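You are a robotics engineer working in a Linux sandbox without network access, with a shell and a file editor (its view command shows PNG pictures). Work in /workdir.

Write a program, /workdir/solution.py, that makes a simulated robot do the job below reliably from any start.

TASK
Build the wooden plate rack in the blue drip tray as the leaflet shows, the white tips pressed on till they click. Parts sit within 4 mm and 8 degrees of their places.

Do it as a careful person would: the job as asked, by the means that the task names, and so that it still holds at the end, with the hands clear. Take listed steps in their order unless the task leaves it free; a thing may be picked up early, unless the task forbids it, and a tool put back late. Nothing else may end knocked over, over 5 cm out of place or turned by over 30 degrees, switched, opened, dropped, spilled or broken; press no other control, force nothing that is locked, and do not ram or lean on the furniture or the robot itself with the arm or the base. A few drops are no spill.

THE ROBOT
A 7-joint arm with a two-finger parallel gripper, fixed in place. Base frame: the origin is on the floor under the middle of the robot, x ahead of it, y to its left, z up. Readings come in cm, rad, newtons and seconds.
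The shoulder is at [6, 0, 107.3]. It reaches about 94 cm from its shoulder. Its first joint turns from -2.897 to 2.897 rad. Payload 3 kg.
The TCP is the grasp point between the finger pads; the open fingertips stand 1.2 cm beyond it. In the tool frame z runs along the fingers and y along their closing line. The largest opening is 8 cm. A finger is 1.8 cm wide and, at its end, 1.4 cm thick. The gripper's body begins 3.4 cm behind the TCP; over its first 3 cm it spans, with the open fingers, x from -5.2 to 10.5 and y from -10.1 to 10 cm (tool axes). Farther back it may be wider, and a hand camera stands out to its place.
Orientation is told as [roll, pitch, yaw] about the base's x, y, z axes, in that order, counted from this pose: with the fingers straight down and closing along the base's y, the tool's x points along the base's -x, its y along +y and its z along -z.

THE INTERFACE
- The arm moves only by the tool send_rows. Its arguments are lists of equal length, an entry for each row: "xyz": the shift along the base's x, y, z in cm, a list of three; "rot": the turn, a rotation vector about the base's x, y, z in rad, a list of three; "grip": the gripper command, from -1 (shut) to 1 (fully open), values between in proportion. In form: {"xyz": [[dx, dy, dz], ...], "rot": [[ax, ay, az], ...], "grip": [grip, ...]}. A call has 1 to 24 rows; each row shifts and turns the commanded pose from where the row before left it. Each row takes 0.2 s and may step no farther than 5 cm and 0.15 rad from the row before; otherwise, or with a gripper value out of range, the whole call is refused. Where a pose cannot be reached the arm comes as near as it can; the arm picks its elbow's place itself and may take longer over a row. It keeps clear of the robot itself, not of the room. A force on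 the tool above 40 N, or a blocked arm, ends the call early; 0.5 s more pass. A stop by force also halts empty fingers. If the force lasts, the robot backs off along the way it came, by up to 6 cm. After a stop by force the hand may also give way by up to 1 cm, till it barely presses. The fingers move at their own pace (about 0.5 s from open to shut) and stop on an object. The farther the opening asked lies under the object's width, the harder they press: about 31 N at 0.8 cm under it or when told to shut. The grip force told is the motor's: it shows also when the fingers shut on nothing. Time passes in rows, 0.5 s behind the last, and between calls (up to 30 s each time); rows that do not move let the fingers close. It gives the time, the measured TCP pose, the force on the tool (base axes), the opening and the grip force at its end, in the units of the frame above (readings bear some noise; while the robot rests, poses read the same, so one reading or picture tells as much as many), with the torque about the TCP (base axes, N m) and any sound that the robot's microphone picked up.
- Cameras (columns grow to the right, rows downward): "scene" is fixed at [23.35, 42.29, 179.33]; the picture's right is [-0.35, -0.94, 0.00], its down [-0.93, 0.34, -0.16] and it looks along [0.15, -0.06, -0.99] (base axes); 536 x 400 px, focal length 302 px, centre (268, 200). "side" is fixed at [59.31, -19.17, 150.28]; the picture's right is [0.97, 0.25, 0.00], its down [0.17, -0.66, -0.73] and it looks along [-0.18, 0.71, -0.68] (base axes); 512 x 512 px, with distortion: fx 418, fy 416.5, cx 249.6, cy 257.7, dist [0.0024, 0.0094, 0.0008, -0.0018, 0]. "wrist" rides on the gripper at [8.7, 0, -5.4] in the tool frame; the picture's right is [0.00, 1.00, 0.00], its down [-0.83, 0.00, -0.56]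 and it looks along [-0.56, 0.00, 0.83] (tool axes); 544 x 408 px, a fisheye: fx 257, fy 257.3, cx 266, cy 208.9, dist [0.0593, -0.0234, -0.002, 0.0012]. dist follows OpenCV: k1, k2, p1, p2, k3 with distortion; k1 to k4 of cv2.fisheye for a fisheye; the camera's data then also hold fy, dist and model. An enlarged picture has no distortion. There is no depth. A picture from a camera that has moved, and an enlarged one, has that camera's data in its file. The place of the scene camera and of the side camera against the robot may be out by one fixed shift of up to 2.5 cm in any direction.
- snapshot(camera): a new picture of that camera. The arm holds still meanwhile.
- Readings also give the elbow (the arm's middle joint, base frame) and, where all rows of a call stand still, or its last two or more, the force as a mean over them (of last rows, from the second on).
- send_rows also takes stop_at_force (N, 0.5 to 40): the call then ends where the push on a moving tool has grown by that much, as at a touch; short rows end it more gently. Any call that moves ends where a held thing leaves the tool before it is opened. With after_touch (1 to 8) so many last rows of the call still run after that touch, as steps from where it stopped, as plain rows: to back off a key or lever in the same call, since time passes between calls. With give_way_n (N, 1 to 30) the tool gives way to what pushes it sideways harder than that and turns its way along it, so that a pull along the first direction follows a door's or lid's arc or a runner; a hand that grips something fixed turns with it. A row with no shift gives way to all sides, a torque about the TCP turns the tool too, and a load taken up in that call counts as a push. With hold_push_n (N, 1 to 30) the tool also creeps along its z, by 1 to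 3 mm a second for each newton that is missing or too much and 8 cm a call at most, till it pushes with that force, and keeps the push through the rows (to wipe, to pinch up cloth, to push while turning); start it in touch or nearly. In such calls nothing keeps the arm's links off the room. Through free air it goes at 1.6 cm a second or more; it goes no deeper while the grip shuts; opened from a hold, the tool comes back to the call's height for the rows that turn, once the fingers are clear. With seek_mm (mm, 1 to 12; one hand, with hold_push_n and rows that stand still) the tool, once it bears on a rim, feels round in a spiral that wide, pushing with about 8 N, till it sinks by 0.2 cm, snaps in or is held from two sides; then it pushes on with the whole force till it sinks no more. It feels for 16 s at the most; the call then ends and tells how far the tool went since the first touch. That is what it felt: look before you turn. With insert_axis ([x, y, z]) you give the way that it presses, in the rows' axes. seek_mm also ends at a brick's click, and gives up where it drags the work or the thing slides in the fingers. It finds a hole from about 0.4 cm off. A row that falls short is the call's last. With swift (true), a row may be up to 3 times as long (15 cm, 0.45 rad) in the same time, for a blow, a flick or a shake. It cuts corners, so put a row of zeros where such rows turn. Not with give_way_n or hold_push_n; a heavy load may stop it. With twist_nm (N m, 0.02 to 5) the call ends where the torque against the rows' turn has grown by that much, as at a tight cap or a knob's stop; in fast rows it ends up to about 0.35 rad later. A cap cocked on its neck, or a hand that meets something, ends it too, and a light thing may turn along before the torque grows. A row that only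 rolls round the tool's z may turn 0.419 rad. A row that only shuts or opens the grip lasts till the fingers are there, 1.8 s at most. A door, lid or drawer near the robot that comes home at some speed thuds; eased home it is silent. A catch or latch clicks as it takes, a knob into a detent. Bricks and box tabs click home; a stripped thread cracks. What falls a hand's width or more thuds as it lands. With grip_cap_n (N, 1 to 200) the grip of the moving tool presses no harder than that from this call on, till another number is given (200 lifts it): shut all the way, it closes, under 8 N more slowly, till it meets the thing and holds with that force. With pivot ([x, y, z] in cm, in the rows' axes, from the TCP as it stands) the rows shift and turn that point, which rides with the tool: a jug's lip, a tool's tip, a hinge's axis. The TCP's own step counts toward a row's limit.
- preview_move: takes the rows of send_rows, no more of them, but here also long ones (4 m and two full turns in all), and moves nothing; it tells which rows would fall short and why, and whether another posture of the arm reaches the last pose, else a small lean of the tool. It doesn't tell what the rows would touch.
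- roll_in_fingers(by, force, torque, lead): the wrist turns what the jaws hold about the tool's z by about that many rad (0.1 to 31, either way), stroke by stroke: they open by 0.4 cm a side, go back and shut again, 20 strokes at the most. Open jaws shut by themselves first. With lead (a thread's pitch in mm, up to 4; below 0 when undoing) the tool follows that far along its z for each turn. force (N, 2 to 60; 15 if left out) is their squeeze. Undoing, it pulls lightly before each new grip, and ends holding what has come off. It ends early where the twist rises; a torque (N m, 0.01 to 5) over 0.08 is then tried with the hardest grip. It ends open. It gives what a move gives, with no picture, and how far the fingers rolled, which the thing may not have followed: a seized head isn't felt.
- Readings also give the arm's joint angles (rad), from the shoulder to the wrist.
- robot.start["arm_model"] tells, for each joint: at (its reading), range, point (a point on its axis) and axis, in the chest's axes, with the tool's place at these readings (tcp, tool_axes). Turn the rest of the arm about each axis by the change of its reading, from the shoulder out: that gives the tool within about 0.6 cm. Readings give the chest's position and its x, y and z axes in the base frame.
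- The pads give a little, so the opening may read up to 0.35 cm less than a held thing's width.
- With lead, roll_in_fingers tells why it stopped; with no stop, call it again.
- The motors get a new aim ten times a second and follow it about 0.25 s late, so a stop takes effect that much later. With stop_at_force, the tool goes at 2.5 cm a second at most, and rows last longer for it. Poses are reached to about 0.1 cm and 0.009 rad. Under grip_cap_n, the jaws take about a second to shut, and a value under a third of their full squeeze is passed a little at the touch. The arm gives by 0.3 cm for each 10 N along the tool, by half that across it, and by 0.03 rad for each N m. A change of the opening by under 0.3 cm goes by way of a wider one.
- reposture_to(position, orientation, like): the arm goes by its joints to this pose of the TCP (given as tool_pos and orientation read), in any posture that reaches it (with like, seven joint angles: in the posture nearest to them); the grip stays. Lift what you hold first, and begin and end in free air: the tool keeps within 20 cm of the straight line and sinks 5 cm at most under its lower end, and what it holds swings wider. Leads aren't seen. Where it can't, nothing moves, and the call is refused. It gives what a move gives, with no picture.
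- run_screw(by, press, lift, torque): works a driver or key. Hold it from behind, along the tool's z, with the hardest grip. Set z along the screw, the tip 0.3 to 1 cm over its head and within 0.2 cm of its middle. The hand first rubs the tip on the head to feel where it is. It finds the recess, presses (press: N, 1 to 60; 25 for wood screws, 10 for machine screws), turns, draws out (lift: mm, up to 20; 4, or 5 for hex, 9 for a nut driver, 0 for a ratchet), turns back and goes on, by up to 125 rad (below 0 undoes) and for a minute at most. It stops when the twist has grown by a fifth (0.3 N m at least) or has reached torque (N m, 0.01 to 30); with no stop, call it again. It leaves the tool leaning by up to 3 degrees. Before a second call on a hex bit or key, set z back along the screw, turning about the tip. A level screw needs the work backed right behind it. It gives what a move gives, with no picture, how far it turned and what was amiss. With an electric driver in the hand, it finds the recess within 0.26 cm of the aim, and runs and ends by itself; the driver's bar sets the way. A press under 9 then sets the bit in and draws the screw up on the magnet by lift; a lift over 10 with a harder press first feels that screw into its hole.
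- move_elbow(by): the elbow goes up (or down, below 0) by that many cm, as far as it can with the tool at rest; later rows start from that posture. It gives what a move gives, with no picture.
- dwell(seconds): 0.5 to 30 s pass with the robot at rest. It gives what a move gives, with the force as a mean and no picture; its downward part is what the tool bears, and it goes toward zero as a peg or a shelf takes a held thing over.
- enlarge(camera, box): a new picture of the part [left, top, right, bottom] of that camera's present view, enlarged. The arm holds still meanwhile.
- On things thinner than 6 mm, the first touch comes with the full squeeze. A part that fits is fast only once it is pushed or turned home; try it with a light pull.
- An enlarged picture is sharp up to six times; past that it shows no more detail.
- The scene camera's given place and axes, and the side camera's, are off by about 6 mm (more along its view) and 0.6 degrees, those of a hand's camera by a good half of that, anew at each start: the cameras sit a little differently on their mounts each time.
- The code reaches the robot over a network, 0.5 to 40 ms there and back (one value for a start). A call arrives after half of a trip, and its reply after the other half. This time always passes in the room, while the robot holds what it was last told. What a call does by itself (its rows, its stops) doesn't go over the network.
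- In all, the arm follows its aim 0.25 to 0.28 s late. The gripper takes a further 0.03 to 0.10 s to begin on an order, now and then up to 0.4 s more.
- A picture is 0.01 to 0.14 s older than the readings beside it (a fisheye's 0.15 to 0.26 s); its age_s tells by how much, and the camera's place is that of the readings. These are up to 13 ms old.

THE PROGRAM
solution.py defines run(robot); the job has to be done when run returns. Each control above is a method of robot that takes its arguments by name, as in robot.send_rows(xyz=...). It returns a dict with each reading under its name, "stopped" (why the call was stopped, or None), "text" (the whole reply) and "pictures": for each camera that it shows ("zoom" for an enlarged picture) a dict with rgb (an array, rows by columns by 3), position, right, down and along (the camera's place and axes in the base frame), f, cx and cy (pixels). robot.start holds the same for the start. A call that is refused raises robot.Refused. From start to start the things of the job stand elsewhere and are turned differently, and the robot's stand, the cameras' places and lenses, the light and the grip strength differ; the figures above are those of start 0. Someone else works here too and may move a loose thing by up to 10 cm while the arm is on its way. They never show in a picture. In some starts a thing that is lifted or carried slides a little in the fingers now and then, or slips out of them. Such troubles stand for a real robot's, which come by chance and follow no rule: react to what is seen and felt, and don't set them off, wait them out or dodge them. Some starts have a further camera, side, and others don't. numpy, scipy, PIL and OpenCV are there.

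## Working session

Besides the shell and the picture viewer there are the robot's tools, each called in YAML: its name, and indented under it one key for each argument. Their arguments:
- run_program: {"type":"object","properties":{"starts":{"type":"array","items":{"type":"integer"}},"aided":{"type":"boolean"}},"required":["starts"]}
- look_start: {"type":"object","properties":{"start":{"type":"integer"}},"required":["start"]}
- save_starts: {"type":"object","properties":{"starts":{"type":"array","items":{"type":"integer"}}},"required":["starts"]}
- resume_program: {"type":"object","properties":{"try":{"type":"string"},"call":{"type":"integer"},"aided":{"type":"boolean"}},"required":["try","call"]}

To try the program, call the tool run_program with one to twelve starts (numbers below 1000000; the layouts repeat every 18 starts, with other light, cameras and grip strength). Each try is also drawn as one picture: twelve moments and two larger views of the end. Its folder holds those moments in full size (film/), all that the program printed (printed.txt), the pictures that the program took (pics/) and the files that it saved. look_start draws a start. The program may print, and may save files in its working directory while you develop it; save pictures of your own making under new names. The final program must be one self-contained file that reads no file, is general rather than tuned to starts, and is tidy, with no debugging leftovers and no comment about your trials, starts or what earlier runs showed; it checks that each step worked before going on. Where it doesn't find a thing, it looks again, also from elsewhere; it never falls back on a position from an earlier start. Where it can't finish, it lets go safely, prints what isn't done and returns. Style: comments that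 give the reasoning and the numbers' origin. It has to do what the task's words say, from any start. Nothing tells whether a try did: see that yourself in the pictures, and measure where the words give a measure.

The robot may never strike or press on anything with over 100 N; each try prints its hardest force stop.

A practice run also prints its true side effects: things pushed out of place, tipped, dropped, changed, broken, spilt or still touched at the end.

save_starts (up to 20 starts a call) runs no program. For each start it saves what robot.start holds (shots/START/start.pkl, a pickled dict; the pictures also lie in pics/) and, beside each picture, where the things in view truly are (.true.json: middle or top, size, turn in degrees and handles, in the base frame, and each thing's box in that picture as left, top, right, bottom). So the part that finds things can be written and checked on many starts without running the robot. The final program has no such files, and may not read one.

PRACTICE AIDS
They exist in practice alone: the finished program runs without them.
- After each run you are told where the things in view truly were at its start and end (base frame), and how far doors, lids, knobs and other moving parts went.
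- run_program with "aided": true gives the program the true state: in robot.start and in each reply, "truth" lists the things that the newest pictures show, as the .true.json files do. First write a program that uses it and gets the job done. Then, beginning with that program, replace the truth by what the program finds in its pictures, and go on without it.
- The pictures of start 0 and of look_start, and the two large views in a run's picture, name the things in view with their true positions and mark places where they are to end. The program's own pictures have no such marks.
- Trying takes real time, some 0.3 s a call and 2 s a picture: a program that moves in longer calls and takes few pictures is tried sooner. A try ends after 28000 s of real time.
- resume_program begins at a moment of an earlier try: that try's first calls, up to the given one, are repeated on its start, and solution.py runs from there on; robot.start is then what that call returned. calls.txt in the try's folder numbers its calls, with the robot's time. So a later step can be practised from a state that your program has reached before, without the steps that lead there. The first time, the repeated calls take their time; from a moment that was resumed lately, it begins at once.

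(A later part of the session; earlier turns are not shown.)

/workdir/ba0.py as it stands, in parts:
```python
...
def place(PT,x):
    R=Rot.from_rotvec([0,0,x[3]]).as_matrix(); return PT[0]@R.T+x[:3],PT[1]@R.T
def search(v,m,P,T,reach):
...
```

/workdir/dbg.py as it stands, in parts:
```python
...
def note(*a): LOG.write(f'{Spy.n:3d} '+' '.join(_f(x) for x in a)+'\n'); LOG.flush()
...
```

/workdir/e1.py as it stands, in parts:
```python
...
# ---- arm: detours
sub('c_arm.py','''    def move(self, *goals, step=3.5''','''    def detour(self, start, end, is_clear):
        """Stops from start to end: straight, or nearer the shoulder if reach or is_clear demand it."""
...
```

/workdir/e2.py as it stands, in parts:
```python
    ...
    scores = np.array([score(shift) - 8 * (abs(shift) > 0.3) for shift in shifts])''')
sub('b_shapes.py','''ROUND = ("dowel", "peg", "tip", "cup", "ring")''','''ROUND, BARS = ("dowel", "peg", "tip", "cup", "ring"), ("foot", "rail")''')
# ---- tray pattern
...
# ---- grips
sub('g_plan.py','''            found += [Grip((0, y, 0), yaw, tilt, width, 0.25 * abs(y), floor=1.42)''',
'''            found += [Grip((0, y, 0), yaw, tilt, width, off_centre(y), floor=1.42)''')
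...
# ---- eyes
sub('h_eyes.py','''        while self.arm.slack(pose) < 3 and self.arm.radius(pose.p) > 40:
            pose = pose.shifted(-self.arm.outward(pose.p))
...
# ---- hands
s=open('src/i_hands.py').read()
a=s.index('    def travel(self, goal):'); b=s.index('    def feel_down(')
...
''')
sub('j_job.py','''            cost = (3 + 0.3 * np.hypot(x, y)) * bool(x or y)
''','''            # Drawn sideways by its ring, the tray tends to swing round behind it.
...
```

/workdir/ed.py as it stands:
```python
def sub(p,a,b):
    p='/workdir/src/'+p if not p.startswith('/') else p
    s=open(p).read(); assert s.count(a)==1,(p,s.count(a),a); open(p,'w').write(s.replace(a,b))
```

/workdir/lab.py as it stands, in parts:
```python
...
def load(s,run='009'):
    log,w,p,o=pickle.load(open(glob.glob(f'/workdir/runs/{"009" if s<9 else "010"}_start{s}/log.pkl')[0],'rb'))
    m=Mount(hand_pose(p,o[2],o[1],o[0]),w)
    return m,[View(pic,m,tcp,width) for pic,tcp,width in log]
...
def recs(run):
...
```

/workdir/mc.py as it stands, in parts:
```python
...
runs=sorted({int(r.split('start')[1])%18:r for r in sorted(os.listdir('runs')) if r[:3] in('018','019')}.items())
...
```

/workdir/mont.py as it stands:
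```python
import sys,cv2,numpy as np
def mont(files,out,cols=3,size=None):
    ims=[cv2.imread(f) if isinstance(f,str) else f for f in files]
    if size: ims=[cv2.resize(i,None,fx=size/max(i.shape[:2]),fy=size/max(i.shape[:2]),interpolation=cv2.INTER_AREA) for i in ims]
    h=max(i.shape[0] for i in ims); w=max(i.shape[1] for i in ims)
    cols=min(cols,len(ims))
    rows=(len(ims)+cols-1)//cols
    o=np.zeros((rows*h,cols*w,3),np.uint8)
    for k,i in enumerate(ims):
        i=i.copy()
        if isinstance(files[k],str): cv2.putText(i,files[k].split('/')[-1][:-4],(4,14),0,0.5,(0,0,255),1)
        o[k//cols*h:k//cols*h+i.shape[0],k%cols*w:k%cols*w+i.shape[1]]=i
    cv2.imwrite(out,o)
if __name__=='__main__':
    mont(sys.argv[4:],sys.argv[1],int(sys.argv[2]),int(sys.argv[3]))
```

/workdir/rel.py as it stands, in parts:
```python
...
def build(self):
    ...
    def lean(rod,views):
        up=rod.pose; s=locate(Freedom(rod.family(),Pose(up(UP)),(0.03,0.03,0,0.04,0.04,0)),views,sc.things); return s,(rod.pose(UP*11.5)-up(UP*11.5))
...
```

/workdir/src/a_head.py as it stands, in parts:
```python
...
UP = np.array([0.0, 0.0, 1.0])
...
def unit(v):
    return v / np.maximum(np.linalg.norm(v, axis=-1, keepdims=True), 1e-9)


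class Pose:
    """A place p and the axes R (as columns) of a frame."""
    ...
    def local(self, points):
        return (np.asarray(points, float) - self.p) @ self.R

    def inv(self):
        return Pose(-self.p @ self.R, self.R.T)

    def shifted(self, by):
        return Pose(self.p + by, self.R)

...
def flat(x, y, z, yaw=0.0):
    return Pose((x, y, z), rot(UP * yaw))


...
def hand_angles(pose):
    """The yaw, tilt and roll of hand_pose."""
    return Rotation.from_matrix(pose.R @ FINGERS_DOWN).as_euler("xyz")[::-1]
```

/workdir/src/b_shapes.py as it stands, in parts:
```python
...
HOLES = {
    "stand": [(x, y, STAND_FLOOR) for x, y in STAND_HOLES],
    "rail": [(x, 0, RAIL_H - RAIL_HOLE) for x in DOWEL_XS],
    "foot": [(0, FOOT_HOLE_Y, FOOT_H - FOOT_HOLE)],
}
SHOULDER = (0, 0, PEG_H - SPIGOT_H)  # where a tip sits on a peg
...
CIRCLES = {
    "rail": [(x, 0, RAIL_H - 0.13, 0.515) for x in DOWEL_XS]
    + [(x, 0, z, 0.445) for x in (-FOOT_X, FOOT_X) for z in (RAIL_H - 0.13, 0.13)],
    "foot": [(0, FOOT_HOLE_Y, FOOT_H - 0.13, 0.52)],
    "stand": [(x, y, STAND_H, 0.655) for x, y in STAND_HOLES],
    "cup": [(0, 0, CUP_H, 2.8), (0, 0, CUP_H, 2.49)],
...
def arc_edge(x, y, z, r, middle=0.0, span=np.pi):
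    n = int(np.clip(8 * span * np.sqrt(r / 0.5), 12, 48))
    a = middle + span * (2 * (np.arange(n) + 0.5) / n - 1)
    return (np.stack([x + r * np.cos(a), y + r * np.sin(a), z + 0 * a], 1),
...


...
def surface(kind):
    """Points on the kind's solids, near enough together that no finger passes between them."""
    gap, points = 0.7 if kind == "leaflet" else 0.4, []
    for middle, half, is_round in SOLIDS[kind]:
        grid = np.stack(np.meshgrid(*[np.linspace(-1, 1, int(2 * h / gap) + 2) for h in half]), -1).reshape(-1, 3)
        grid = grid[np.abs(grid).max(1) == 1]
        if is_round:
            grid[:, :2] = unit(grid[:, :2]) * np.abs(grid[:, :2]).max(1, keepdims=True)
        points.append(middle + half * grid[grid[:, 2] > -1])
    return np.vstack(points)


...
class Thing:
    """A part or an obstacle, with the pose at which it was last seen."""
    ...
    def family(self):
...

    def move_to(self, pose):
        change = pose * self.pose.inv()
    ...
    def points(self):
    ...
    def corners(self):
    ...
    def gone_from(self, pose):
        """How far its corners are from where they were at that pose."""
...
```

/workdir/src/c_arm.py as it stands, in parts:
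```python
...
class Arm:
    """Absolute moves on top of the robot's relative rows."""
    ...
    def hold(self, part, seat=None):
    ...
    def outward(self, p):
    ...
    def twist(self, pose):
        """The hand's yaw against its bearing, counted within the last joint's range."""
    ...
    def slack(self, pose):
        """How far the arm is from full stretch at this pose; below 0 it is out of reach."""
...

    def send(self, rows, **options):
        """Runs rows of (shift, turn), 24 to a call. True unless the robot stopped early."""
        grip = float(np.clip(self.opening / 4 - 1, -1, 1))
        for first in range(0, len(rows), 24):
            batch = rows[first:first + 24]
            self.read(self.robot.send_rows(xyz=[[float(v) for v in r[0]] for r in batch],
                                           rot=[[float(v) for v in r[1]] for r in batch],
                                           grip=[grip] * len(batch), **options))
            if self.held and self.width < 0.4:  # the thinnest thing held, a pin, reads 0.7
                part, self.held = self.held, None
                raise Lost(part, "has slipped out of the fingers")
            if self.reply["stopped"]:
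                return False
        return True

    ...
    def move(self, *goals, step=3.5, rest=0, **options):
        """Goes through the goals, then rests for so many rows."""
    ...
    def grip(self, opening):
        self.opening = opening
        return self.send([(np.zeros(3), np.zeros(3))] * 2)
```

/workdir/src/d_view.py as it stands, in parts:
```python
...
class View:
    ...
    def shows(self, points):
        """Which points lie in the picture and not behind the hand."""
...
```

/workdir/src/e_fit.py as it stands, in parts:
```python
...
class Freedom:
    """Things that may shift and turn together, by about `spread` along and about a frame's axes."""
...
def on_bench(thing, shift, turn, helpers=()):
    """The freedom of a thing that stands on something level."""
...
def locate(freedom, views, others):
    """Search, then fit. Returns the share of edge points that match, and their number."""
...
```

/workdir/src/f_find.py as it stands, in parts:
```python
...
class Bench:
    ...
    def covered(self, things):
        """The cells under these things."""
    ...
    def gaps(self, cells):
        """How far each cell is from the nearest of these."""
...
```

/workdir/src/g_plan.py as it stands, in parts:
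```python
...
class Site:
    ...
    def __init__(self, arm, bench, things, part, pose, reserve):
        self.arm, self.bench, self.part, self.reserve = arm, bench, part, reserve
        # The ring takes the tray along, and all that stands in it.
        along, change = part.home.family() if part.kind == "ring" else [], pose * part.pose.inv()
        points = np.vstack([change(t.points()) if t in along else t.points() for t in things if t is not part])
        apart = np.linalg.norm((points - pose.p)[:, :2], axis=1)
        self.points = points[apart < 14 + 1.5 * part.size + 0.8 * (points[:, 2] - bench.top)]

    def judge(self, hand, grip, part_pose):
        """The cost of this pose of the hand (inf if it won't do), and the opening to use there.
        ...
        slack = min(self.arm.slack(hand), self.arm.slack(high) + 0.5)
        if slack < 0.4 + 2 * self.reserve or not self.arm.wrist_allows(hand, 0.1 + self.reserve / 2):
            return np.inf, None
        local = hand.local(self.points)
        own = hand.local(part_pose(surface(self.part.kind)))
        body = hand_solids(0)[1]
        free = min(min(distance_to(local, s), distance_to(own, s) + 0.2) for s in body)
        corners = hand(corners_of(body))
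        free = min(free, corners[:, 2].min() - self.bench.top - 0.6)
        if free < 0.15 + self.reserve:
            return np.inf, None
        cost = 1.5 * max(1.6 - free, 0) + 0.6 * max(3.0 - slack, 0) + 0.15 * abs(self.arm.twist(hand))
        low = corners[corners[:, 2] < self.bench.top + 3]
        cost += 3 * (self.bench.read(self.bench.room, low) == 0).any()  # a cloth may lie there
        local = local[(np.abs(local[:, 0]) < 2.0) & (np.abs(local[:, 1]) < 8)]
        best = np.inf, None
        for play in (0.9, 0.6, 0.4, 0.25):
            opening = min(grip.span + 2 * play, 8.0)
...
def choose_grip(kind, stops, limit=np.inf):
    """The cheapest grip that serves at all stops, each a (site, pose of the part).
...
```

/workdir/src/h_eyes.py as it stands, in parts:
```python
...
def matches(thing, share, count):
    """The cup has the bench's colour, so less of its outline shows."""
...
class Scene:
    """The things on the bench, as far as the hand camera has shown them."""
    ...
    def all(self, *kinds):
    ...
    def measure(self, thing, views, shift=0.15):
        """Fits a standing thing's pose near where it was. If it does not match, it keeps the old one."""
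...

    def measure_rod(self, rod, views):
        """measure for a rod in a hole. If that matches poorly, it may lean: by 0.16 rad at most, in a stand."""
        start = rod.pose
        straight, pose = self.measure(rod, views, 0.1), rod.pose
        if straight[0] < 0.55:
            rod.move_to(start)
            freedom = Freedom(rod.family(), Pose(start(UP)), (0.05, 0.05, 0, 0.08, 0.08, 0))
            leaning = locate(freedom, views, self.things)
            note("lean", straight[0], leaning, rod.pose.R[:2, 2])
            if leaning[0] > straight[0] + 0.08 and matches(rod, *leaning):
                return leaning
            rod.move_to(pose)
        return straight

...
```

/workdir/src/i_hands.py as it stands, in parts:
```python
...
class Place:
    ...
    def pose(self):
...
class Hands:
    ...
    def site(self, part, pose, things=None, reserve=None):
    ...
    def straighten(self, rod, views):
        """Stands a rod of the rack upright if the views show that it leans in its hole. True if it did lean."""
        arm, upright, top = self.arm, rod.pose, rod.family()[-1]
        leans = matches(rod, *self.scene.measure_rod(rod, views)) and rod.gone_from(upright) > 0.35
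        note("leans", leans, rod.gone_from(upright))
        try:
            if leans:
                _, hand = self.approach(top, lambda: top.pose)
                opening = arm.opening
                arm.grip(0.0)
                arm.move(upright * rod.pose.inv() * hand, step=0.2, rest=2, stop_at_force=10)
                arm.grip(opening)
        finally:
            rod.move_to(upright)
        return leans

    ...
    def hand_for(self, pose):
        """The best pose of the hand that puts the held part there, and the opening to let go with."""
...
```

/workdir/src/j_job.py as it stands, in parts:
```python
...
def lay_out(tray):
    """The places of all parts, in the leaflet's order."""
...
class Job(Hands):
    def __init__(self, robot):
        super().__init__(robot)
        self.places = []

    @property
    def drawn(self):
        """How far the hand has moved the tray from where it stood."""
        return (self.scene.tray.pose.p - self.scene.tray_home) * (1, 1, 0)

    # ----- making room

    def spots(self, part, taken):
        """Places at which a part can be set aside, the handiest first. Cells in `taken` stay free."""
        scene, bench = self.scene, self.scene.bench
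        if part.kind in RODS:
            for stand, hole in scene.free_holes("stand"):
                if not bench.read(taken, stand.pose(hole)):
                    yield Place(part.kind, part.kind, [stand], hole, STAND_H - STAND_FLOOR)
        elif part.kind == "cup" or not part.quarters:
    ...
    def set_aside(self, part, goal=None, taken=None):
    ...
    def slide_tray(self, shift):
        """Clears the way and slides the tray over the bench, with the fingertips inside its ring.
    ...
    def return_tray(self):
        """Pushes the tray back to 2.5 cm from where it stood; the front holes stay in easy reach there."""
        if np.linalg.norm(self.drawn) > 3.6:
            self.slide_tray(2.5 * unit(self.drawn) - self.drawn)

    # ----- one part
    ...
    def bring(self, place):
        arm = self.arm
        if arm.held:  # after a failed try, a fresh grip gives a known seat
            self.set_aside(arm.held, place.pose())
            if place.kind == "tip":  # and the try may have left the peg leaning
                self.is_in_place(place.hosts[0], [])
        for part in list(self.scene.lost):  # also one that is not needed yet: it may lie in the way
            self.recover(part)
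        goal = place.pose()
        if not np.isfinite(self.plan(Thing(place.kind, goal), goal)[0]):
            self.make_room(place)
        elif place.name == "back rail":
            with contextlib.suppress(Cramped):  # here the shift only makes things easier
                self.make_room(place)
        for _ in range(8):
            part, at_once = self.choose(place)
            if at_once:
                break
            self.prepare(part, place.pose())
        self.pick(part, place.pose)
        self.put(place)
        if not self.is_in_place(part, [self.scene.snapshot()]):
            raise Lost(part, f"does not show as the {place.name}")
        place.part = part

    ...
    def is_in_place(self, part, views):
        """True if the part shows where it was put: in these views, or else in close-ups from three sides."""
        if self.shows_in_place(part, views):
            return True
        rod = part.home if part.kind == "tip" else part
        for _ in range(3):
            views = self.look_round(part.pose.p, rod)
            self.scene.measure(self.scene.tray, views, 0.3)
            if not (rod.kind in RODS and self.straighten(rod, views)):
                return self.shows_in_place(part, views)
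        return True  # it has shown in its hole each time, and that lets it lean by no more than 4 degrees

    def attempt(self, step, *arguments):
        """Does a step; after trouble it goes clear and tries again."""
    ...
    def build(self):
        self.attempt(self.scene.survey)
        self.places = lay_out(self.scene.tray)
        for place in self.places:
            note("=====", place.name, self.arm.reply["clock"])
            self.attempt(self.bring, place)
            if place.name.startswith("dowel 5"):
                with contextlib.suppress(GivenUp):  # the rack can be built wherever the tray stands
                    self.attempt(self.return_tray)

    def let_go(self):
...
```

View /workdir/m.png

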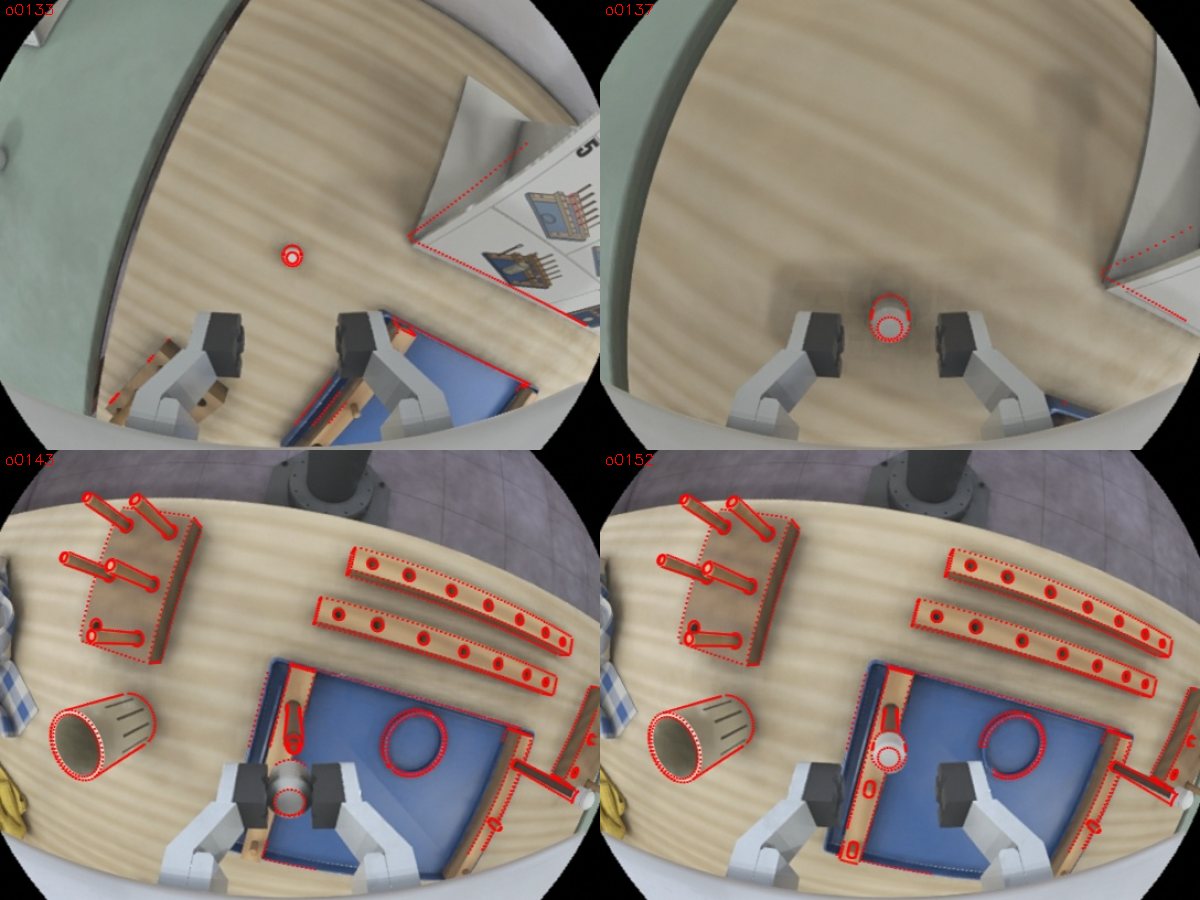

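```bash
cd /workdir; cat > t40.py <<'EOF'
from lab import *
import types
s=pickle.load(open('shots/7/start.pkl','rb')); a=Arm(types.SimpleNamespace(start=s))
print(a.wrist_back,a.wrist_aside,a.upper_arm,a.forearm,a.shoulder)
m=s['arm_model']
for k in m: print(k,np.round(m[k],2).tolist())
EOF
python3 t40.py; ls runs/034_start205/film start0/pics; tail -32 runs/026_start115/notes.txt | grep -E "peg|lean|tip" | cut -c1-120
```

```text
20.700679 8.799772542830638 32.66365105128329 39.27932916942447 [  5.99   0.   107.3 ]
at [0.69, -0.24, 0.0, 2.52, 0.0, 0.86, 0.69]
range [[-2.86, 2.86], [-1.73, 1.73], [-2.86, 2.86], [0.1, 3.04], [-2.86, 2.86], [-0.58, 3.12], [-3.65, 2.08]]
point [[6.0, 0.0, 0.0], [6.0, 0.0, 0.0], [0.18, -4.77, 30.69], [6.36, 0.33, 32.66], [32.96, 22.29, 13.87], [32.96, 22.29, 13.87], [39.75, 27.89, 3.17]]
axis [[0.0, 0.0, 1.0], [-0.63, 0.77, 0.0], [-0.18, -0.15, 0.97], [-0.64, 0.77, -0.0], [0.58, 0.48, -0.65], [-0.64, 0.77, 0.0], [0.0, 0.0, -1.0]]
runs/034_start205/film:
00_0s.png
01_74s.png
02_135s.png
03_192s.png
04_277s.png
05_389s.png
06_593s.png
07_818s.png
08_1010s.png
09_1180s.png
10_1456s.png
11_1627s.png

start0/pics:
000_scene.json
000_scene.png
000_side.json
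000_side.png
000_wrist.json
000_wrist.png
469 after peg 0.29 184.00 [-0.000 0.000 -0.000] 0.00
476 lean 0.36 (0.72 365.00) [-0.065 -0.054]
476 leans True 1.10
478 sight tip 0.64 68.00
478 pick tip [0.000 0.000 1.40] [0.44 -0.082 0.021] 3.40 19.45 0.06
481 sight tip 0.62 65.00
494 leans False 0.21
494 after peg 0.86 171.00 [-0.20 0.063 0.000] -0.00
494 after peg 0.63 164.00 [0.22 -0.062 0.000] 0.00
494 after tip 0.18 199.00 [-0.000 0.000 0.000] 0.00
501 leans False 0.18
501 after tip 0.71 204.00 [-0.13 0.10 0.000] -0.00
501 after tip 0.59 135.00 [0.35 -0.027 0.000] 0.00Traceback (most recent call last):
  File "/workdir/t40.py", line 6, in <module>
    for k in m: print(k,np.round(m[k],2).tolist())
                        ~~~~~~~~^^^^^^^^
    return _wrapfunc(a, 'round', decimals=decimals, out=out)
    return _wrapit(obj, method, *args, **kwds)
    result = getattr(arr, method)(*args, **kwds)
numpy._core._exceptions._UFuncOutputCastingError: Cannot cast ufunc 'multiply' output from dtype('float64') to dtype('bool') with casting rule 'same_kind'
```

View /workdir/runs/034_start205/film.png

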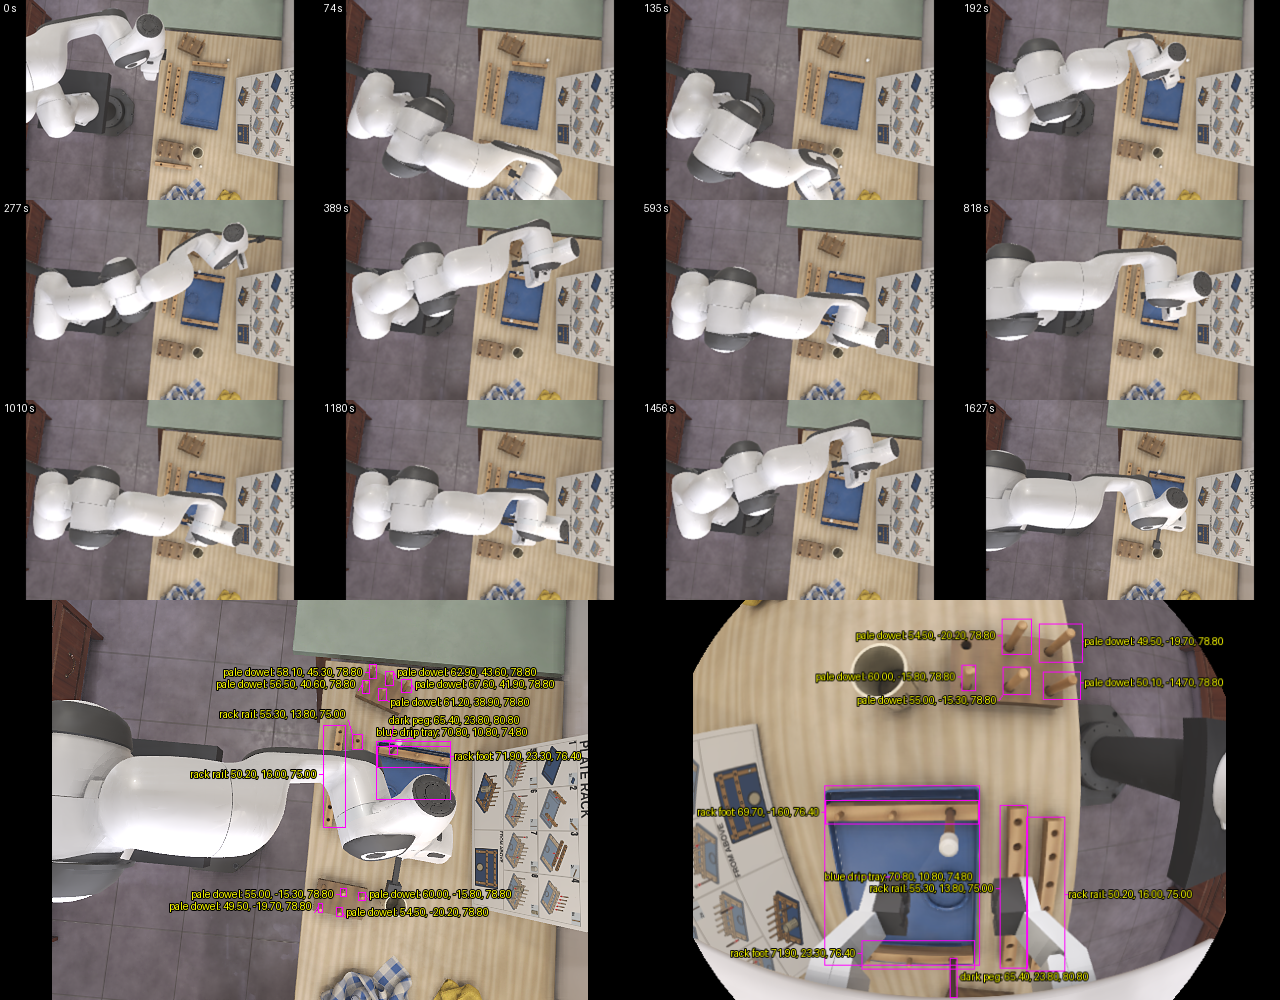

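```bash
cd /workdir; ls runs/*/recs.pkl | tr '\n' ' '; ls /tmp/*.pkl; cat mc.py; ls runs/*/log.pkl | tr '\n' ' '; ls shots; nproc; uptime
```

```text
runs/011_start13/recs.pkl runs/011_start15/recs.pkl runs/011_start9/recs.pkl runs/012_start13/recs.pkl runs/012_start15/recs.pkl runs/015_start15/recs.pkl runs/015_start6/recs.pkl runs/015_start8/recs.pkl runs/016_start27/recs.pkl runs/016_start6/recs.pkl runs/016_start8/recs.pkl runs/017_start27/recs.pkl runs/017_start6/recs.pkl runs/020_start1/recs.pkl runs/021_start1/recs.pkl runs/022_start77/recs.pkl runs/023_start77/recs.pkl runs/024_start72/recs.pkl runs/027_start116/recs.pkl runs/028_start0/recs.pkl runs/028_start1/recs.pkl runs/028_start3/recs.pkl runs/028_start7/recs.pkl runs/028_start8/recs.pkl runs/029_start1/recs.pkl runs/029_start13/recs.pkl runs/029_start15/recs.pkl runs/029_start2/recs.pkl runs/029_start3/recs.pkl runs/029_start5/recs.pkl runs/029_start7/recs.pkl runs/029_start9/recs.pkl runs/030_start1/recs.pkl runs/030_start12/recs.pkl runs/030_start15/recs.pkl runs/030_start2/recs.pkl runs/030_start7/recs.pkl runs/030_start9/recs.pkl runs/034_start198/recs.pkl runs/034_start205/recs.pkl /tmp/B0.pkl
/tmp/B1.pkl
/tmp/B10.pkl
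/tmp/B11.pkl
/tmp/B12.pkl
/tmp/B13.pkl
/tmp/B14.pkl
/tmp/B15.pkl
/tmp/B16.pkl
/tmp/B17.pkl
/tmp/B2.pkl
/tmp/B3.pkl
/tmp/B4.pkl
/tmp/B5.pkl
/tmp/B6.pkl
/tmp/B7.pkl
/tmp/B8.pkl
/tmp/B9.pkl
/tmp/K0.pkl
/tmp/K1.pkl
/tmp/K10.pkl
/tmp/K11.pkl
/tmp/K12.pkl
/tmp/K13.pkl
/tmp/K14.pkl
/tmp/K15.pkl
/tmp/K16.pkl
/tmp/K17.pkl
/tmp/K2.pkl
/tmp/K3.pkl
/tmp/K4.pkl
/tmp/K5.pkl
/tmp/K6.pkl
/tmp/K7.pkl
/tmp/K8.pkl
/tmp/K9.pkl
/tmp/scene_018_start36.pkl
/tmp/scene_018_start38.pkl
/tmp/scene_018_start40.pkl
/tmp/scene_018_start41.pkl
/tmp/scene_018_start44.pkl
/tmp/scene_018_start47.pkl
/tmp/scene_019_start37.pkl
/tmp/scene_019_start39.pkl
/tmp/scene_019_start46.pkl
/tmp/scene_019_start48.pkl
/tmp/scene_019_start49.pkl
/tmp/scene_019_start50.pkl
/tmp/scene_019_start51.pkl
/tmp/scene_019_start52.pkl
/tmp/scene_019_start53.pkl
/tmp/scene_019_start60.pkl
/tmp/scene_019_start61.pkl
/tmp/scene_019_start63.pkl
# planner-only Monte Carlo: a loose thing is moved by up to 10 cm just before it is taken
from lab import *
import lab,os
lab.note=lambda *a:0
class Rb:
    class Refused(Exception): pass
def scene_of(run):
    f=f'/tmp/scene_{run}.pkl'
    if not os.path.exists(f):
        R=recs(run); keys=sorted(R); k0=[k for k in keys if len([t for t in R[k][1] if t.kind=='tip'])==2][0]
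        K=R[k0][1]; V=[R[k][0] for k in keys[:6]]
        for v in V: v.mount=R[k0][0].mount
        b=Bench(K[0],V); b.map(V,K)
        pickle.dump(([(t.kind,t.pose.p,t.pose.R,K.index(t.home) if t.home else -1) for t in K],(b.top,b.chart.frame.p,b.chart.frame.R,b.colour,b.room,b.plain)),open(f,'wb'))
    return pickle.load(open(f,'rb'))
class Sim(Job):
    def __init__(s,run,seed,kind):
        n=int(run.split('start')[1]); rb=Rb(); rb.start=pickle.load(open(f'shots/{n%18}/start.pkl','rb')); super().__init__(rb)
        T,B=scene_of(run); sc=s.scene; sc.things=[Thing(k,Pose(p,R)) for k,p,R,_ in T]
        for t,x in zip(sc.things,T):
            if x[3]>=0: t.settle_on(sc.things[x[3]])
        sc.tray,sc.ring=sc.things[:2]; sc.tray_home=sc.tray.pose.p; b=sc.bench=Bench.__new__(Bench); b.top,p,R,b.colour,b.room,b.plain=B; b.chart=Chart(Pose(p,R),58,33,.25)
        s.places=lay_out(sc.tray); s.rng=np.random.default_rng(seed); s.kind=kind; s.skip=int(s.rng.integers(2)) if kind!='cup' else 0; s.log=[]; s.done=False
        sc.snapshot=lambda:None; sc.survey=lambda:None
    def travel(s,g): pass
    def look_for(s,p): pass
    def mover(s,t):
        sc=s.scene; old=t.pose; pts=np.vstack([o.points() for o in sc.things if o not in t.family()])
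        for _ in range(200):
            a=s.rng.uniform(0,2*np.pi); d=s.rng.uniform(3,10); new=flat(*(old.p+d*np.array([np.cos(a),np.sin(a),0])),old.yaw+s.rng.uniform(-.1,.1))
            loc=new.local(pts); loc[:,2]=.3
            if distance_to(loc,t.solids[0])>.3 and sc.bench.read(sc.bench.room,new(surface(t.kind))).min()>.3 and not sc.in_tray(new.p) and sc.arm.radius(new.p)<max(sc.arm.radius(old.p),82):
                t.move_to(new); s.log.append(('moved',t.kind,np.round(sc.tray.pose.local(new.p)[:2]).tolist(),round(sc.arm.radius(new.p)))); return
    def pick(s,part,goal):
        root=part.home if part.home and part.home.kind=='stand' else part
        if root.kind==s.kind and not s.done:
            s.skip-=1
            if s.skip<0: s.done=True; s.mover(root)
        _,g,h,o=s.plan(part,part.pose,goal())
        if g is None: raise Cramped('no way '+part.kind)
        part.pose=min(alike(part.kind,part.pose),key=lambda p:np.abs((p*g.pose).R-h.R).sum())
        if g.span>g.width:
            sq=np.cross(h.R[:,1],part.pose.R[:,1]); part.pose=Pose(part.centre,least_turn(part.pose.R[:,2],unit(sq*(sq@part.pose.R[:,2]))))*Pose(-part.centre)*part.pose
        s.arm.pose=h; s.arm.width=g.width-.1; part.settle_on(None); s.arm.hold(part,h.inv()*part.pose)
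    def put(s,place):
        part=s.arm.held; s.hand_for(place.pose()); s.arm.hold(None); part.pose=place.pose(); part.settle_on(place.hosts[0] if place.hosts else None)
        if place not in s.places: s.log.append(('aside',part.kind))
    def is_in_place(s,p,v): return True
    def stroke(s,part,poses): part.move_to(part.pose.shifted(poses[-1].p-poses[0].p)); s.log.append('drag')
    def slide_tray(s,shift):
        if hasattr(s,'clear_way'): s.clear_way(shift)
        else:
            swept,in_way=s.sweep(shift)
            for t in in_way: s.set_aside(t,taken=s.scene.bench.gaps(swept)<1.3)
        r=s.scene.ring
        for t in s.scene.all(*LOOSE):
            if t.home is None and any((np.abs(s.scene.tray.pose.shifted(k*shift).local(t.points())[:,:2])<(15.3,10.3)).all(1).any() for k in np.linspace(0,1,8)): s.log.append('HIT')
        if s.plan(r,r.pose,r.pose.shifted(shift))[1] is None: raise Cramped('ring')
        s.scene.tray.move_to(s.scene.tray.pose.shifted(shift)); s.log.append(('slide',round(np.linalg.norm(shift),1)))
import io,contextlib
runs=sorted({int(r.split('start')[1])%18:r for r in sorted(os.listdir('runs')) if r[:3] in('018','019')}.items())
if __name__=='__main__':
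  for seed in range(int(sys.argv[1]),int(sys.argv[2]),int(sys.argv[3])):
    lay,run=runs[seed%18]; kind=('foot','rail','stand','tip','cup')[seed//18%5]; t0=time.time(); j=Sim(run,seed,kind); out=io.StringIO()
    with contextlib.redirect_stdout(out):
        try: j.build(); ok=np.linalg.norm(j.drawn)<5
        except GivenUp: ok=False
    print(seed,lay,'ok' if ok else 'FAIL',sum(p.part is not None for p in j.places),j.log,set(out.getvalue().split('\n'))-{''},round(time.time()-t0),flush=True)
runs/005_start0/log.pkl runs/008_start10/log.pkl runs/009_start0/log.pkl runs/009_start1/log.pkl runs/009_start2/log.pkl runs/009_start3/log.pkl runs/009_start4/log.pkl runs/009_start5/log.pkl runs/009_start6/log.pkl runs/009_start7/log.pkl runs/009_start8/log.pkl runs/010_start10/log.pkl runs/010_start11/log.pkl runs/010_start12/log.pkl runs/010_start13/log.pkl runs/010_start14/log.pkl runs/010_start15/log.pkl runs/010_start16/log.pkl runs/010_start17/log.pkl runs/010_start9/log.pkl 0
1
10
11
12
13
14
15
16
17
2
3
4
5
6
7
8
9
2
 13:18:17 up 51 min,  0 users,  load average: 0.03, 0.04, 0.09
```

```bash
cd /workdir; cp -r src old/src9; cat > e_.py <<'EOF'
from ed import sub
sub('c_arm.py','''    def send(self, rows, **options):
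''','''    def forearm_gap(self, pose, points):
        """How far the nearest point is from the forearm's end, which comes low as the hand leans outward.

        That end is round about the sixth joint, with a radius of 5.3, and reaches from 6 right of the
        arm's middle to 13 left of it. Even at full stretch the forearm falls by about 0.6 rad.
        """
        z, ahead = pose.R[:, 2], unit(self.outward(pose.p) - np.tan(0.6) * UP)
        left = unit(np.cross(ahead, z))
        joint = pose.p - self.wrist_back * z - self.wrist_aside * np.cross(z, left)
        frame = Pose(joint, np.stack([ahead, left, np.cross(ahead, left)], 1))
        x, y, z = frame.local(points[points[:, 2] > joint[2] - 8]).T
        return np.maximum(np.hypot(np.maximum(x, 0), z) - 5.3, np.abs(y - 3.5) - 9.5).min(initial=np.inf)

    def send(self, rows, **options):
''')
sub('b_shapes.py','''    return np.vstack(points)
''','''    return np.vstack(points + [arc_edge(*circle)[0] for circle in CIRCLES["tip"] if kind == "tip"])
''')
EOF
python3 e_.py
cat > t41.py <<'EOF'
from mc import *
class S(Sim):
    def gap(s,part,h,what):
        gs=[(s.arm.forearm_gap(h,t.points()),t.kind,t.home.kind if t.home else '') for t in s.scene.things if t is not part]
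        g=min(gs)
        if g[0]<2: s.log.append((what,part.kind,round(float(hand_angles(h)[1]),2),round(float(g[0]),1),g[1]+'/'+g[2]))
    def pick(s,part,goal):
        super().pick(part,goal); s.gap(part,s.arm.pose,'pick')
    def put(s,place):
        s.gap(s.arm.held,s.hand_for(place.pose())[0],'put'); super().put(place)
for lay in range(int(sys.argv[1]),18,2):
    t0=time.time(); j=S(runs[lay][1],0,None); out=io.StringIO()
    with contextlib.redirect_stdout(out):
        try: j.build(); ok=True
        except GivenUp: ok=False
    print(lay,ok,[x if x[0]!='slide' else float(x[1]) for x in j.log],set(out.getvalue().split('\n'))-{''},round(time.time()-t0),flush=True)
EOF
export OMP_NUM_THREADS=1; (python3 t41.py 0 > o1.txt 2>&1 & python3 t41.py 1 > o2.txt 2>&1; wait); cat o1.txt o2.txt | sort -n
```

```text
0 True [4.0, 1.5] set() 37
1 True [] set() 26
2 True [] set() 28
3 True [] set() 23
4 True [('aside', 'rail'), 8.0, 5.5] set() 40
5 True [] set() 25
6 True [('aside', 'foot'), 2.0, ('aside', 'rail'), 11.0, 10.5] set() 65
7 True [('pick', 'tip', 0.5, -1.9, 'tip/peg')] set() 27
8 True [6.0, 3.5, ('aside', 'peg'), ('aside', 'cup')] set() 51
9 True [] set() 22
10 True [('pick', 'foot', 0.75, 1.0, 'dowel/stand'), 7.0, 4.5] set() 32
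11 True [6.0, 3.5] set() 25
12 True [5.0, 2.5] set() 31
13 True [] set() 24
14 True [] set() 22
15 True [] set() 24
16 True [5.0, 2.5] set() 29
17 True [] set() 30
```

```bash
cd /workdir; cat > e_.py <<'EOF'
from ed import sub
sub('g_plan.py','''        self.points = points[apart < 14 + 1.5 * part.size + 0.8 * (points[:, 2] - bench.top)]
''','''        self.points = points[apart < 14 + 1.5 * part.size + 0.8 * (points[:, 2] - bench.top)]
        self.tall = points[(apart < 32) & (np.abs(points[:, 2] - bench.top - 10) < 6)]  # these can meet the forearm
''')
sub('g_plan.py','''        free = min(free, corners[:, 2].min() - self.bench.top - 0.6)
''','''        free = min(free, corners[:, 2].min() - self.bench.top - 0.6, self.arm.forearm_gap(hand, self.tall))
''')
sub('j_job.py','''    # ----- making room
''','''    @property
    def way_back(self):
        """The shift that takes the tray back to 2.5 cm from there, where its front holes are still in easy reach."""
        return (2.5 * unit(self.drawn) - self.drawn) * (np.linalg.norm(self.drawn) > 3.6)

    # ----- making room
''')
sub('j_job.py','''        """Pushes the tray back to 2.5 cm from where it stood; the front holes stay in easy reach there."""
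        if np.linalg.norm(self.drawn) > 3.6:
            self.slide_tray(2.5 * unit(self.drawn) - self.drawn)
''','''        if self.way_back.any():
            self.slide_tray(self.way_back)

    def fetch_early(self):
        """Sets a tip or the cup nearer now, if the finished rack would keep the arm from it."""
        scene, bench = self.scene, self.scene.bench
        tray = Thing("tray", scene.tray.pose.shifted(self.way_back))
        later = [tray] + scene.all("leaflet", "stand")
        for place in lay_out(tray)[:-1]:
            place.part = Thing(place.kind, place.pose())
            later.append(place.part)
        for part in scene.all("tip", "cup"):
            if not choose_grip(part.kind, [(self.site(part, part.pose, later), part.pose)])[1]:
                with contextlib.suppress(Cramped):
                    self.set_aside(part, taken=bench.gaps(bench.covered([tray, scene.tray])) < 3)
''')
sub('j_job.py','''            self.set_aside(arm.held, place.pose())
''','''            self.set_aside(arm.held, place.pose() if arm.held.kind == place.kind else None)
''')
sub('j_job.py','''            if place.name.startswith("dowel 5"):
                with contextlib.suppress(GivenUp):  # the rack can be built wherever the tray stands
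                    self.attempt(self.return_tray)
''','''            with contextlib.suppress(GivenUp):  # the building can go on without these
                if place.name.startswith("dowel 5"):
                    self.attempt(self.return_tray)
                if place.name in ("back rail", "dowel 5 of the front rail"):
                    self.attempt(self.fetch_early)
''')
# pegs that lean
sub('c_arm.py','''        return self.send([(np.zeros(3), np.zeros(3))] * 2)
''','''        return self.send([(np.zeros(3), np.zeros(3))] * 2)

    def slacken(self):
        """Eases the squeeze to under 10 N. Let go from the full squeeze, a top-heavy peg may tip in its hole."""
        self.grip(self.width - 0.1)
''')
sub('i_hands.py','''        arm, upright, top = self.arm, rod.pose, rod.family()[-1]
        leans = matches(rod, *self.scene.measure_rod(rod, views)) and rod.gone_from(upright) > 0.35
        note("leans", leans, rod.gone_from(upright))
''','''        arm, scene, top = self.arm, self.scene, rod.family()[-1]
        scene.measure(rod.home, views)
        holes = rod.home.pose(HOLES[rod.home.kind])
        rod.move_to(Pose(min(holes, key=lambda hole: np.linalg.norm(hole - rod.pose.p)), rod.pose.R))
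        upright, goal = rod.pose, top.pose
        leans = matches(rod, *scene.measure_lean(rod, views)) and top.gone_from(goal) > 0.35
        note("leans", leans, top.gone_from(goal))
''')
sub('i_hands.py','''                arm.move(upright * rod.pose.inv() * hand, step=0.2, rest=2, stop_at_force=10)
                arm.grip(opening)
        finally:
            rod.move_to(upright)
''','''                arm.move(goal * top.pose.inv() * hand, step=0.2, rest=2, stop_at_force=10)
                arm.slacken()
                arm.grip(opening)
        finally:
            rod.pose, top.pose = upright, goal
''')
sub('i_hands.py','''        arm.hold(None)
        arm.grip(opening)
        part.pose = pose
''','''        arm.hold(None)
        if part.kind == "tip":
            arm.slacken()
        arm.grip(opening)
        part.pose = pose
''')
sub('h_eyes.py','''    def measure_rod(self, rod, views):
        """measure for a rod in a hole. If that matches poorly, it may lean: by 0.16 rad at most, in a stand."""
''','''    def measure_lean(self, rod, views):
        """Fits how a rod leans in its hole: by 0.16 rad at most, in a stand."""
        freedom = Freedom(rod.family(), Pose(rod.pose(UP)), (0.05, 0.05, 0, 0.08, 0.08, 0))
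        search(freedom, views, self.things)
        return locate(Freedom(rod.family(), freedom.frame, (0.05, 0.05, 0, 0.02, 0.02, 0)), views, self.things)

    def measure_rod(self, rod, views):
        """measure for a rod in a hole. If that matches poorly, it may lean."""
''')
sub('h_eyes.py','''            freedom = Freedom(rod.family(), Pose(start(UP)), (0.05, 0.05, 0, 0.08, 0.08, 0))
            leaning = locate(freedom, views, self.things)
''','''            leaning = self.measure_lean(rod, views)
''')
sub('j_job.py','''        return True  # it has shown in its hole each time, and that lets it lean by no more than 4 degrees
''','''        return True  # it has shown in its hole each time, and that lets it lean by no more than 5 degrees
''')
EOF
python3 e_.py
cat > t42.py <<'EOF'
from lab import *
import lab
lab.note=lambda *a:print('   ',*a)
def sc(K):
    s=Scene.__new__(Scene); s.things=K; s.tray=K[0]; return s
for run,sets in (('034_start205',[(1028,1030,1032),(1046,1048,1050),(1053,1055,1057),(1061,1063,1065)]),('024_start72',[(4,6,8),(13,15,17),(114,116,118)])):
  R=recs(run)
  for ns in sets:
    if not all(n in R for n in ns): print('no',ns,[k for k in R if abs(k-ns[1])<5]); continue
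    K=R[ns[0]][1]; V=[R[n][0] for n in ns]; s=sc(K)
    rod=max([t for t in K if t.kind=='peg'],key=lambda t:sum(v.shows(t.corners()).sum() for v in V))
    print(run,ns,len(rod.family()),s.measure(s.tray,V,.3)); o=rod.home.pose; print(s.measure(rod.home,V),o.local(rod.home.pose.p))
    h=rod.home.pose(HOLES['foot'][0]); print('reseat',h-rod.pose.p); rod.move_to(Pose(h,rod.pose.R)); top=rod.family()[-1]
    if top is not rod: top.pose=rod.pose*flat(*SHOULDER)
    g=top.pose; print(s.measure_lean(rod,V),top.gone_from(g),top.pose.p-g.p)
    if top is not rod: top.pose=g; print('tip alone',locate(on_bench(top,.6,0),V,K),top.pose.p-g.p)
EOF
export OMP_NUM_THREADS=1; python3 t42.py
```

```text
034_start205 (1028, 1030, 1032) 2 (np.float64(0.7366124085047268), np.float64(422.0))
(np.float64(0.7787419519798036), np.float64(326.0)) [ 0.001 -0.005 -0.   ]
reseat [ 0.073 -0.147 -0.   ]
(np.float64(0.7734669222121683), np.float64(370.0)) 0.9662426090798809 [-0.638 -0.543 -0.034]
tip alone (np.float64(0.42381605738633255), np.float64(204.0)) [-0.67  -0.601  0.   ]
034_start205 (1046, 1048, 1050) 2 (np.float64(0.7435504442038726), np.float64(425.0))
(np.float64(0.7927736041522531), np.float64(337.0)) [-0.004  0.003  0.   ]
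reseat [ 0.073 -0.146 -0.   ]
(np.float64(0.7585375296310587), np.float64(378.0)) 0.06337093379186635 [-0.032 -0.05  -0.   ]
tip alone (np.float64(0.639616306294183), np.float64(204.0)) [-0.034 -0.053  0.   ]
034_start205 (1053, 1055, 1057) 2 (np.float64(0.7102724242852408), np.float64(426.0))
(np.float64(0.7364353437859067), np.float64(337.0)) [-0.003  0.006  0.   ]
reseat [ 0.073 -0.146 -0.   ]
(np.float64(0.7899468986269803), np.float64(378.0)) 0.06535841907048855 [-0.034 -0.052 -0.   ]
tip alone (np.float64(0.6903690165168062), np.float64(204.0)) [-0.035 -0.054  0.   ]
034_start205 (1061, 1063, 1065) 2 (np.float64(0.6777728175585654), np.float64(402.0))
(np.float64(0.7811137195087121), np.float64(251.0)) [-0.01  -0.019 -0.   ]
reseat [ 0.144 -0.026 -0.   ]
(np.float64(0.756768239933106), np.float64(378.0)) 0.02196505747011827 [ 0.021  0.006 -0.   ]
tip alone (np.float64(0.6604532044194035), np.float64(204.0)) [0.017 0.004 0.   ]
024_start72 (4, 6, 8) 2 (np.float64(0.5888142256113257), np.float64(456.0))
(np.float64(0.7772338639310623), np.float64(245.0)) [-0.006  0.027 -0.   ]
reseat [-0.006 -0.034  0.   ]
(np.float64(0.24831199956981997), np.float64(378.0)) 0.29259503783555574 [-0.176 -0.181 -0.003]
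tip alone (np.float64(0.2134912027029287), np.float64(201.0)) [ 0.766 -0.779  0.   ]
024_start72 (13, 15, 17) 2 (np.float64(0.5637478846557045), np.float64(426.0))
(np.float64(0.7907642571223351), np.float64(219.0)) [-0.009 -0.003  0.   ]
reseat [ 0.036 -0.075  0.   ]
(np.float64(0.7704392342482064), np.float64(378.0)) 0.03306368486096843 [-0.002 -0.033 -0.   ]
tip alone (np.float64(0.6568507229812207), np.float64(204.0)) [-0.002 -0.03   0.   ]
024_start72 (114, 116, 118) 2 (np.float64(0.5795176134762475), np.float64(460.0))
(np.float64(0.8309828450490863), np.float64(233.0)) [-0.005  0.002 -0.   ]
reseat [-0.006 -0.034  0.   ]
(np.float64(0.24848464130743145), np.float64(380.0)) 0.3501633168605392 [ 0.051  0.299 -0.005]
tip alone (np.float64(0.2658452348634633), np.float64(200.0)) [ 0.606 -0.502  0.   ]
```

```bash
cd /workdir; export OMP_NUM_THREADS=1; (python3 t41.py 0 > o1.txt 2>&1 & python3 t41.py 1 > o2.txt 2>&1; wait); cat o1.txt o2.txt | sort -n
```

```text
0 True [4.0, 1.5] set() 37
1 True [] set() 26
2 True [] set() 28
3 True [] set() 24
4 True [('aside', 'rail'), 8.0, 5.5] set() 46
5 True [] set() 26
6 True [('aside', 'foot'), 2.0, ('aside', 'rail'), 11.0, 10.5] set() 66
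7 True [] set() 30
8 True [6.0, 3.5, ('aside', 'peg'), ('aside', 'cup')] set() 54
9 True [] set() 26
10 True [('pick', 'foot', 0.75, 1.0, 'dowel/stand'), 7.0, 4.5] set() 34
11 True [6.0, 3.5] set() 28
12 True [5.0, 2.5] set() 59
13 True [] set() 25
14 True [] set() 32
15 True [] set() 25
16 True [5.0, 2.5] set() 40
17 True [] set() 30
```

```bash
cd /workdir; cat > t43.py <<'EOF'
from mc import *
class S(Sim):
    def pick(s,part,goal):
        super().pick(part,goal); h=s.arm.pose
        if part.kind in('tip','cup'):
            print(part.kind,part.pose.p,hand_angles(h),'twist',s.arm.twist(h),'slack',s.arm.slack(h),sorted([(round(s.arm.forearm_gap(h,t.points()),1),t.kind,t.home.kind if t.home else '') for t in s.scene.things if t is not part])[:3])
j=S(runs[7][1],0,None); j.build()
EOF
OMP_NUM_THREADS=1 python3 t43.py
```

```text
tip [ 72.117 -25.232  73.987] [2.012 0.    0.   ] twist 2.3764347382783786 slack 8.959365116726921 [(np.float64(21.1), 'leaflet', ''), (np.float64(inf), 'cup', ''), (np.float64(inf), 'dowel', 'rail')]
tip [83.583 35.085 73.987] [2.797 0.62  0.   ] twist 2.3726675935276234 slack 0.9527615951190285 [(np.float64(3.0), 'tip', 'peg'), (np.float64(3.7), 'peg', 'foot'), (np.float64(7.1), 'dowel', 'rail')]
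cup [ 68.321 -16.924  73.987] [-0.344  0.     0.   ] twist -0.07915208220265013 slack 15.95683834511938 [(np.float64(29.0), 'leaflet', ''), (np.float64(inf), 'dowel', 'rail'), (np.float64(inf), 'dowel', 'rail')]
```

```bash
cd /workdir; for s in 202 213; do echo == $s; awk '/DROP/{f=1} f' runs/033_start$s/notes.txt | grep -v scan | cut -c1-130 | head -24; done; python3 mont.py m.png 3 544 runs/033_start202/o00{54,56,58}.jpg runs/033_start213/o00{52,54,56}.jpg
```

```text
== 202
 34 DROP foot 0.00
 34 TROUBLE the foot was dropped
 42   start 0 True 0.26 [43.34 71.75 77.94]
 42 guess 0.43 773.00 0 [43.32 71.71 77.47] [0.004 0.082 1.00]
 42   start 1 True 0.23 [43.45 71.59 77.74]
 42 guess 0.31 664.00 1 [43.38 71.72 77.54] [-0.98 0.077 0.17]
 42   start 3 True 0.22 [43.47 71.61 77.74]
 42 guess 0.28 729.00 3 [43.48 71.62 77.74] [1.00 -0.000 -0.000]
 42   start 0 False 0.24 [43.27 71.66 77.32]
 42 guess 0.18 705.00 0 [37.37 64.14 79.21] [0.007 0.20 0.98]
 42   start 1 False 0.24 [43.47 71.61 76.43]
 42 guess 0.29 663.00 1 [43.48 71.62 77.63] [-1.00 0.078 0.020]
 42   start 3 False 0.21 [43.14 71.58 76.43]
 42 guess 0.19 637.00 3 [43.11 71.48 76.37] [0.99 -0.12 0.055]
 50   start 1 True 0.15 [42.38 71.41 75.04]
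 50 guess 0.34 354.00 1 [42.26 71.32 75.04] [-1.00 0.000 0.000]
 50   start 0 True 0.18 [43.95 71.50 77.94]
 50 guess 0.39 449.00 0 [43.81 71.46 77.94] [0.000 0.000 1.00]
 50   start 3 True 0.13 [43.99 71.71 77.74]
 50 guess 0.24 519.00 3 [43.89 71.75 77.86] [0.98 -0.065 0.17]
 50   start 0 False 0.15 [42.01 70.15 75.94]
 50 guess 0.26 435.00 0 [41.93 70.28 75.81] [0.022 -0.074 1.00]
 50   start 1 False 0.16 [42.73 71.58 77.12]
 50 guess 0.39 248.00 1 [42.75 71.54 77.18] [-0.98 -0.15 -0.15]
== 213
 33 DROP foot 0.00
 33 TROUBLE the foot was dropped
 41   start 0 True 0.26 [26.16 57.39 75.22]
 41 guess 0.32 762.00 0 [26.16 57.40 75.22] [0.000 0.000 1.00]
 41   start 1 True 0.31 [25.68 57.71 75.02]
 41 guess 0.35 680.00 1 [25.71 57.80 75.39] [-1.00 0.001 0.077]
 41   start 3 True 0.34 [26.03 57.25 75.02]
 41 guess 0.37 620.00 3 [26.03 57.25 75.02] [1.00 0.000 -0.000]
 41   start 0 False 0.25 [25.75 57.75 75.91]
 41 guess 0.24 778.00 0 [25.71 57.77 76.12] [0.060 0.090 0.99]
 41   start 1 False 0.29 [25.59 57.80 75.72]
 41 guess 0.34 680.00 1 [25.67 57.78 75.44] [-1.00 -0.023 0.096]
 41   start 3 False 0.29 [25.73 58.06 75.72]
 41 guess 0.34 710.00 1 [25.83 57.76 75.73] [-0.97 -0.048 0.25]
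 49   start 0 True 0.27 [26.66 57.06 75.22]
 49 guess 0.32 673.00 0 [26.68 57.06 75.22] [0.000 0.000 1.00]
 49   start 1 True 0.27 [26.49 56.93 75.02]
 49 guess 0.32 493.00 1 [26.50 56.93 75.02] [-1.00 0.000 0.000]
 49   start 3 True 0.26 [26.50 56.89 75.02]
 49 guess 0.32 636.00 3 [26.62 56.82 75.02] [1.00 0.000 -0.000]
 49   start 0 False 0.22 [26.26 57.35 75.91]
 49 guess 0.23 713.00 0 [26.24 57.35 75.23] [-0.024 -0.008 1.00]
 49   start 1 False 0.25 [26.21 57.48 75.72]
 49 guess 0.22 559.00 1 [26.20 57.47 75.72] [-1.00 0.071 0.000]
```

```bash
cd /workdir; python3 mont.py m.png 3 544 runs/033_start202/o00{46,48,50}.jpg runs/033_start213/o00{37,39,41}.jpg
```

```text
(no output)
```

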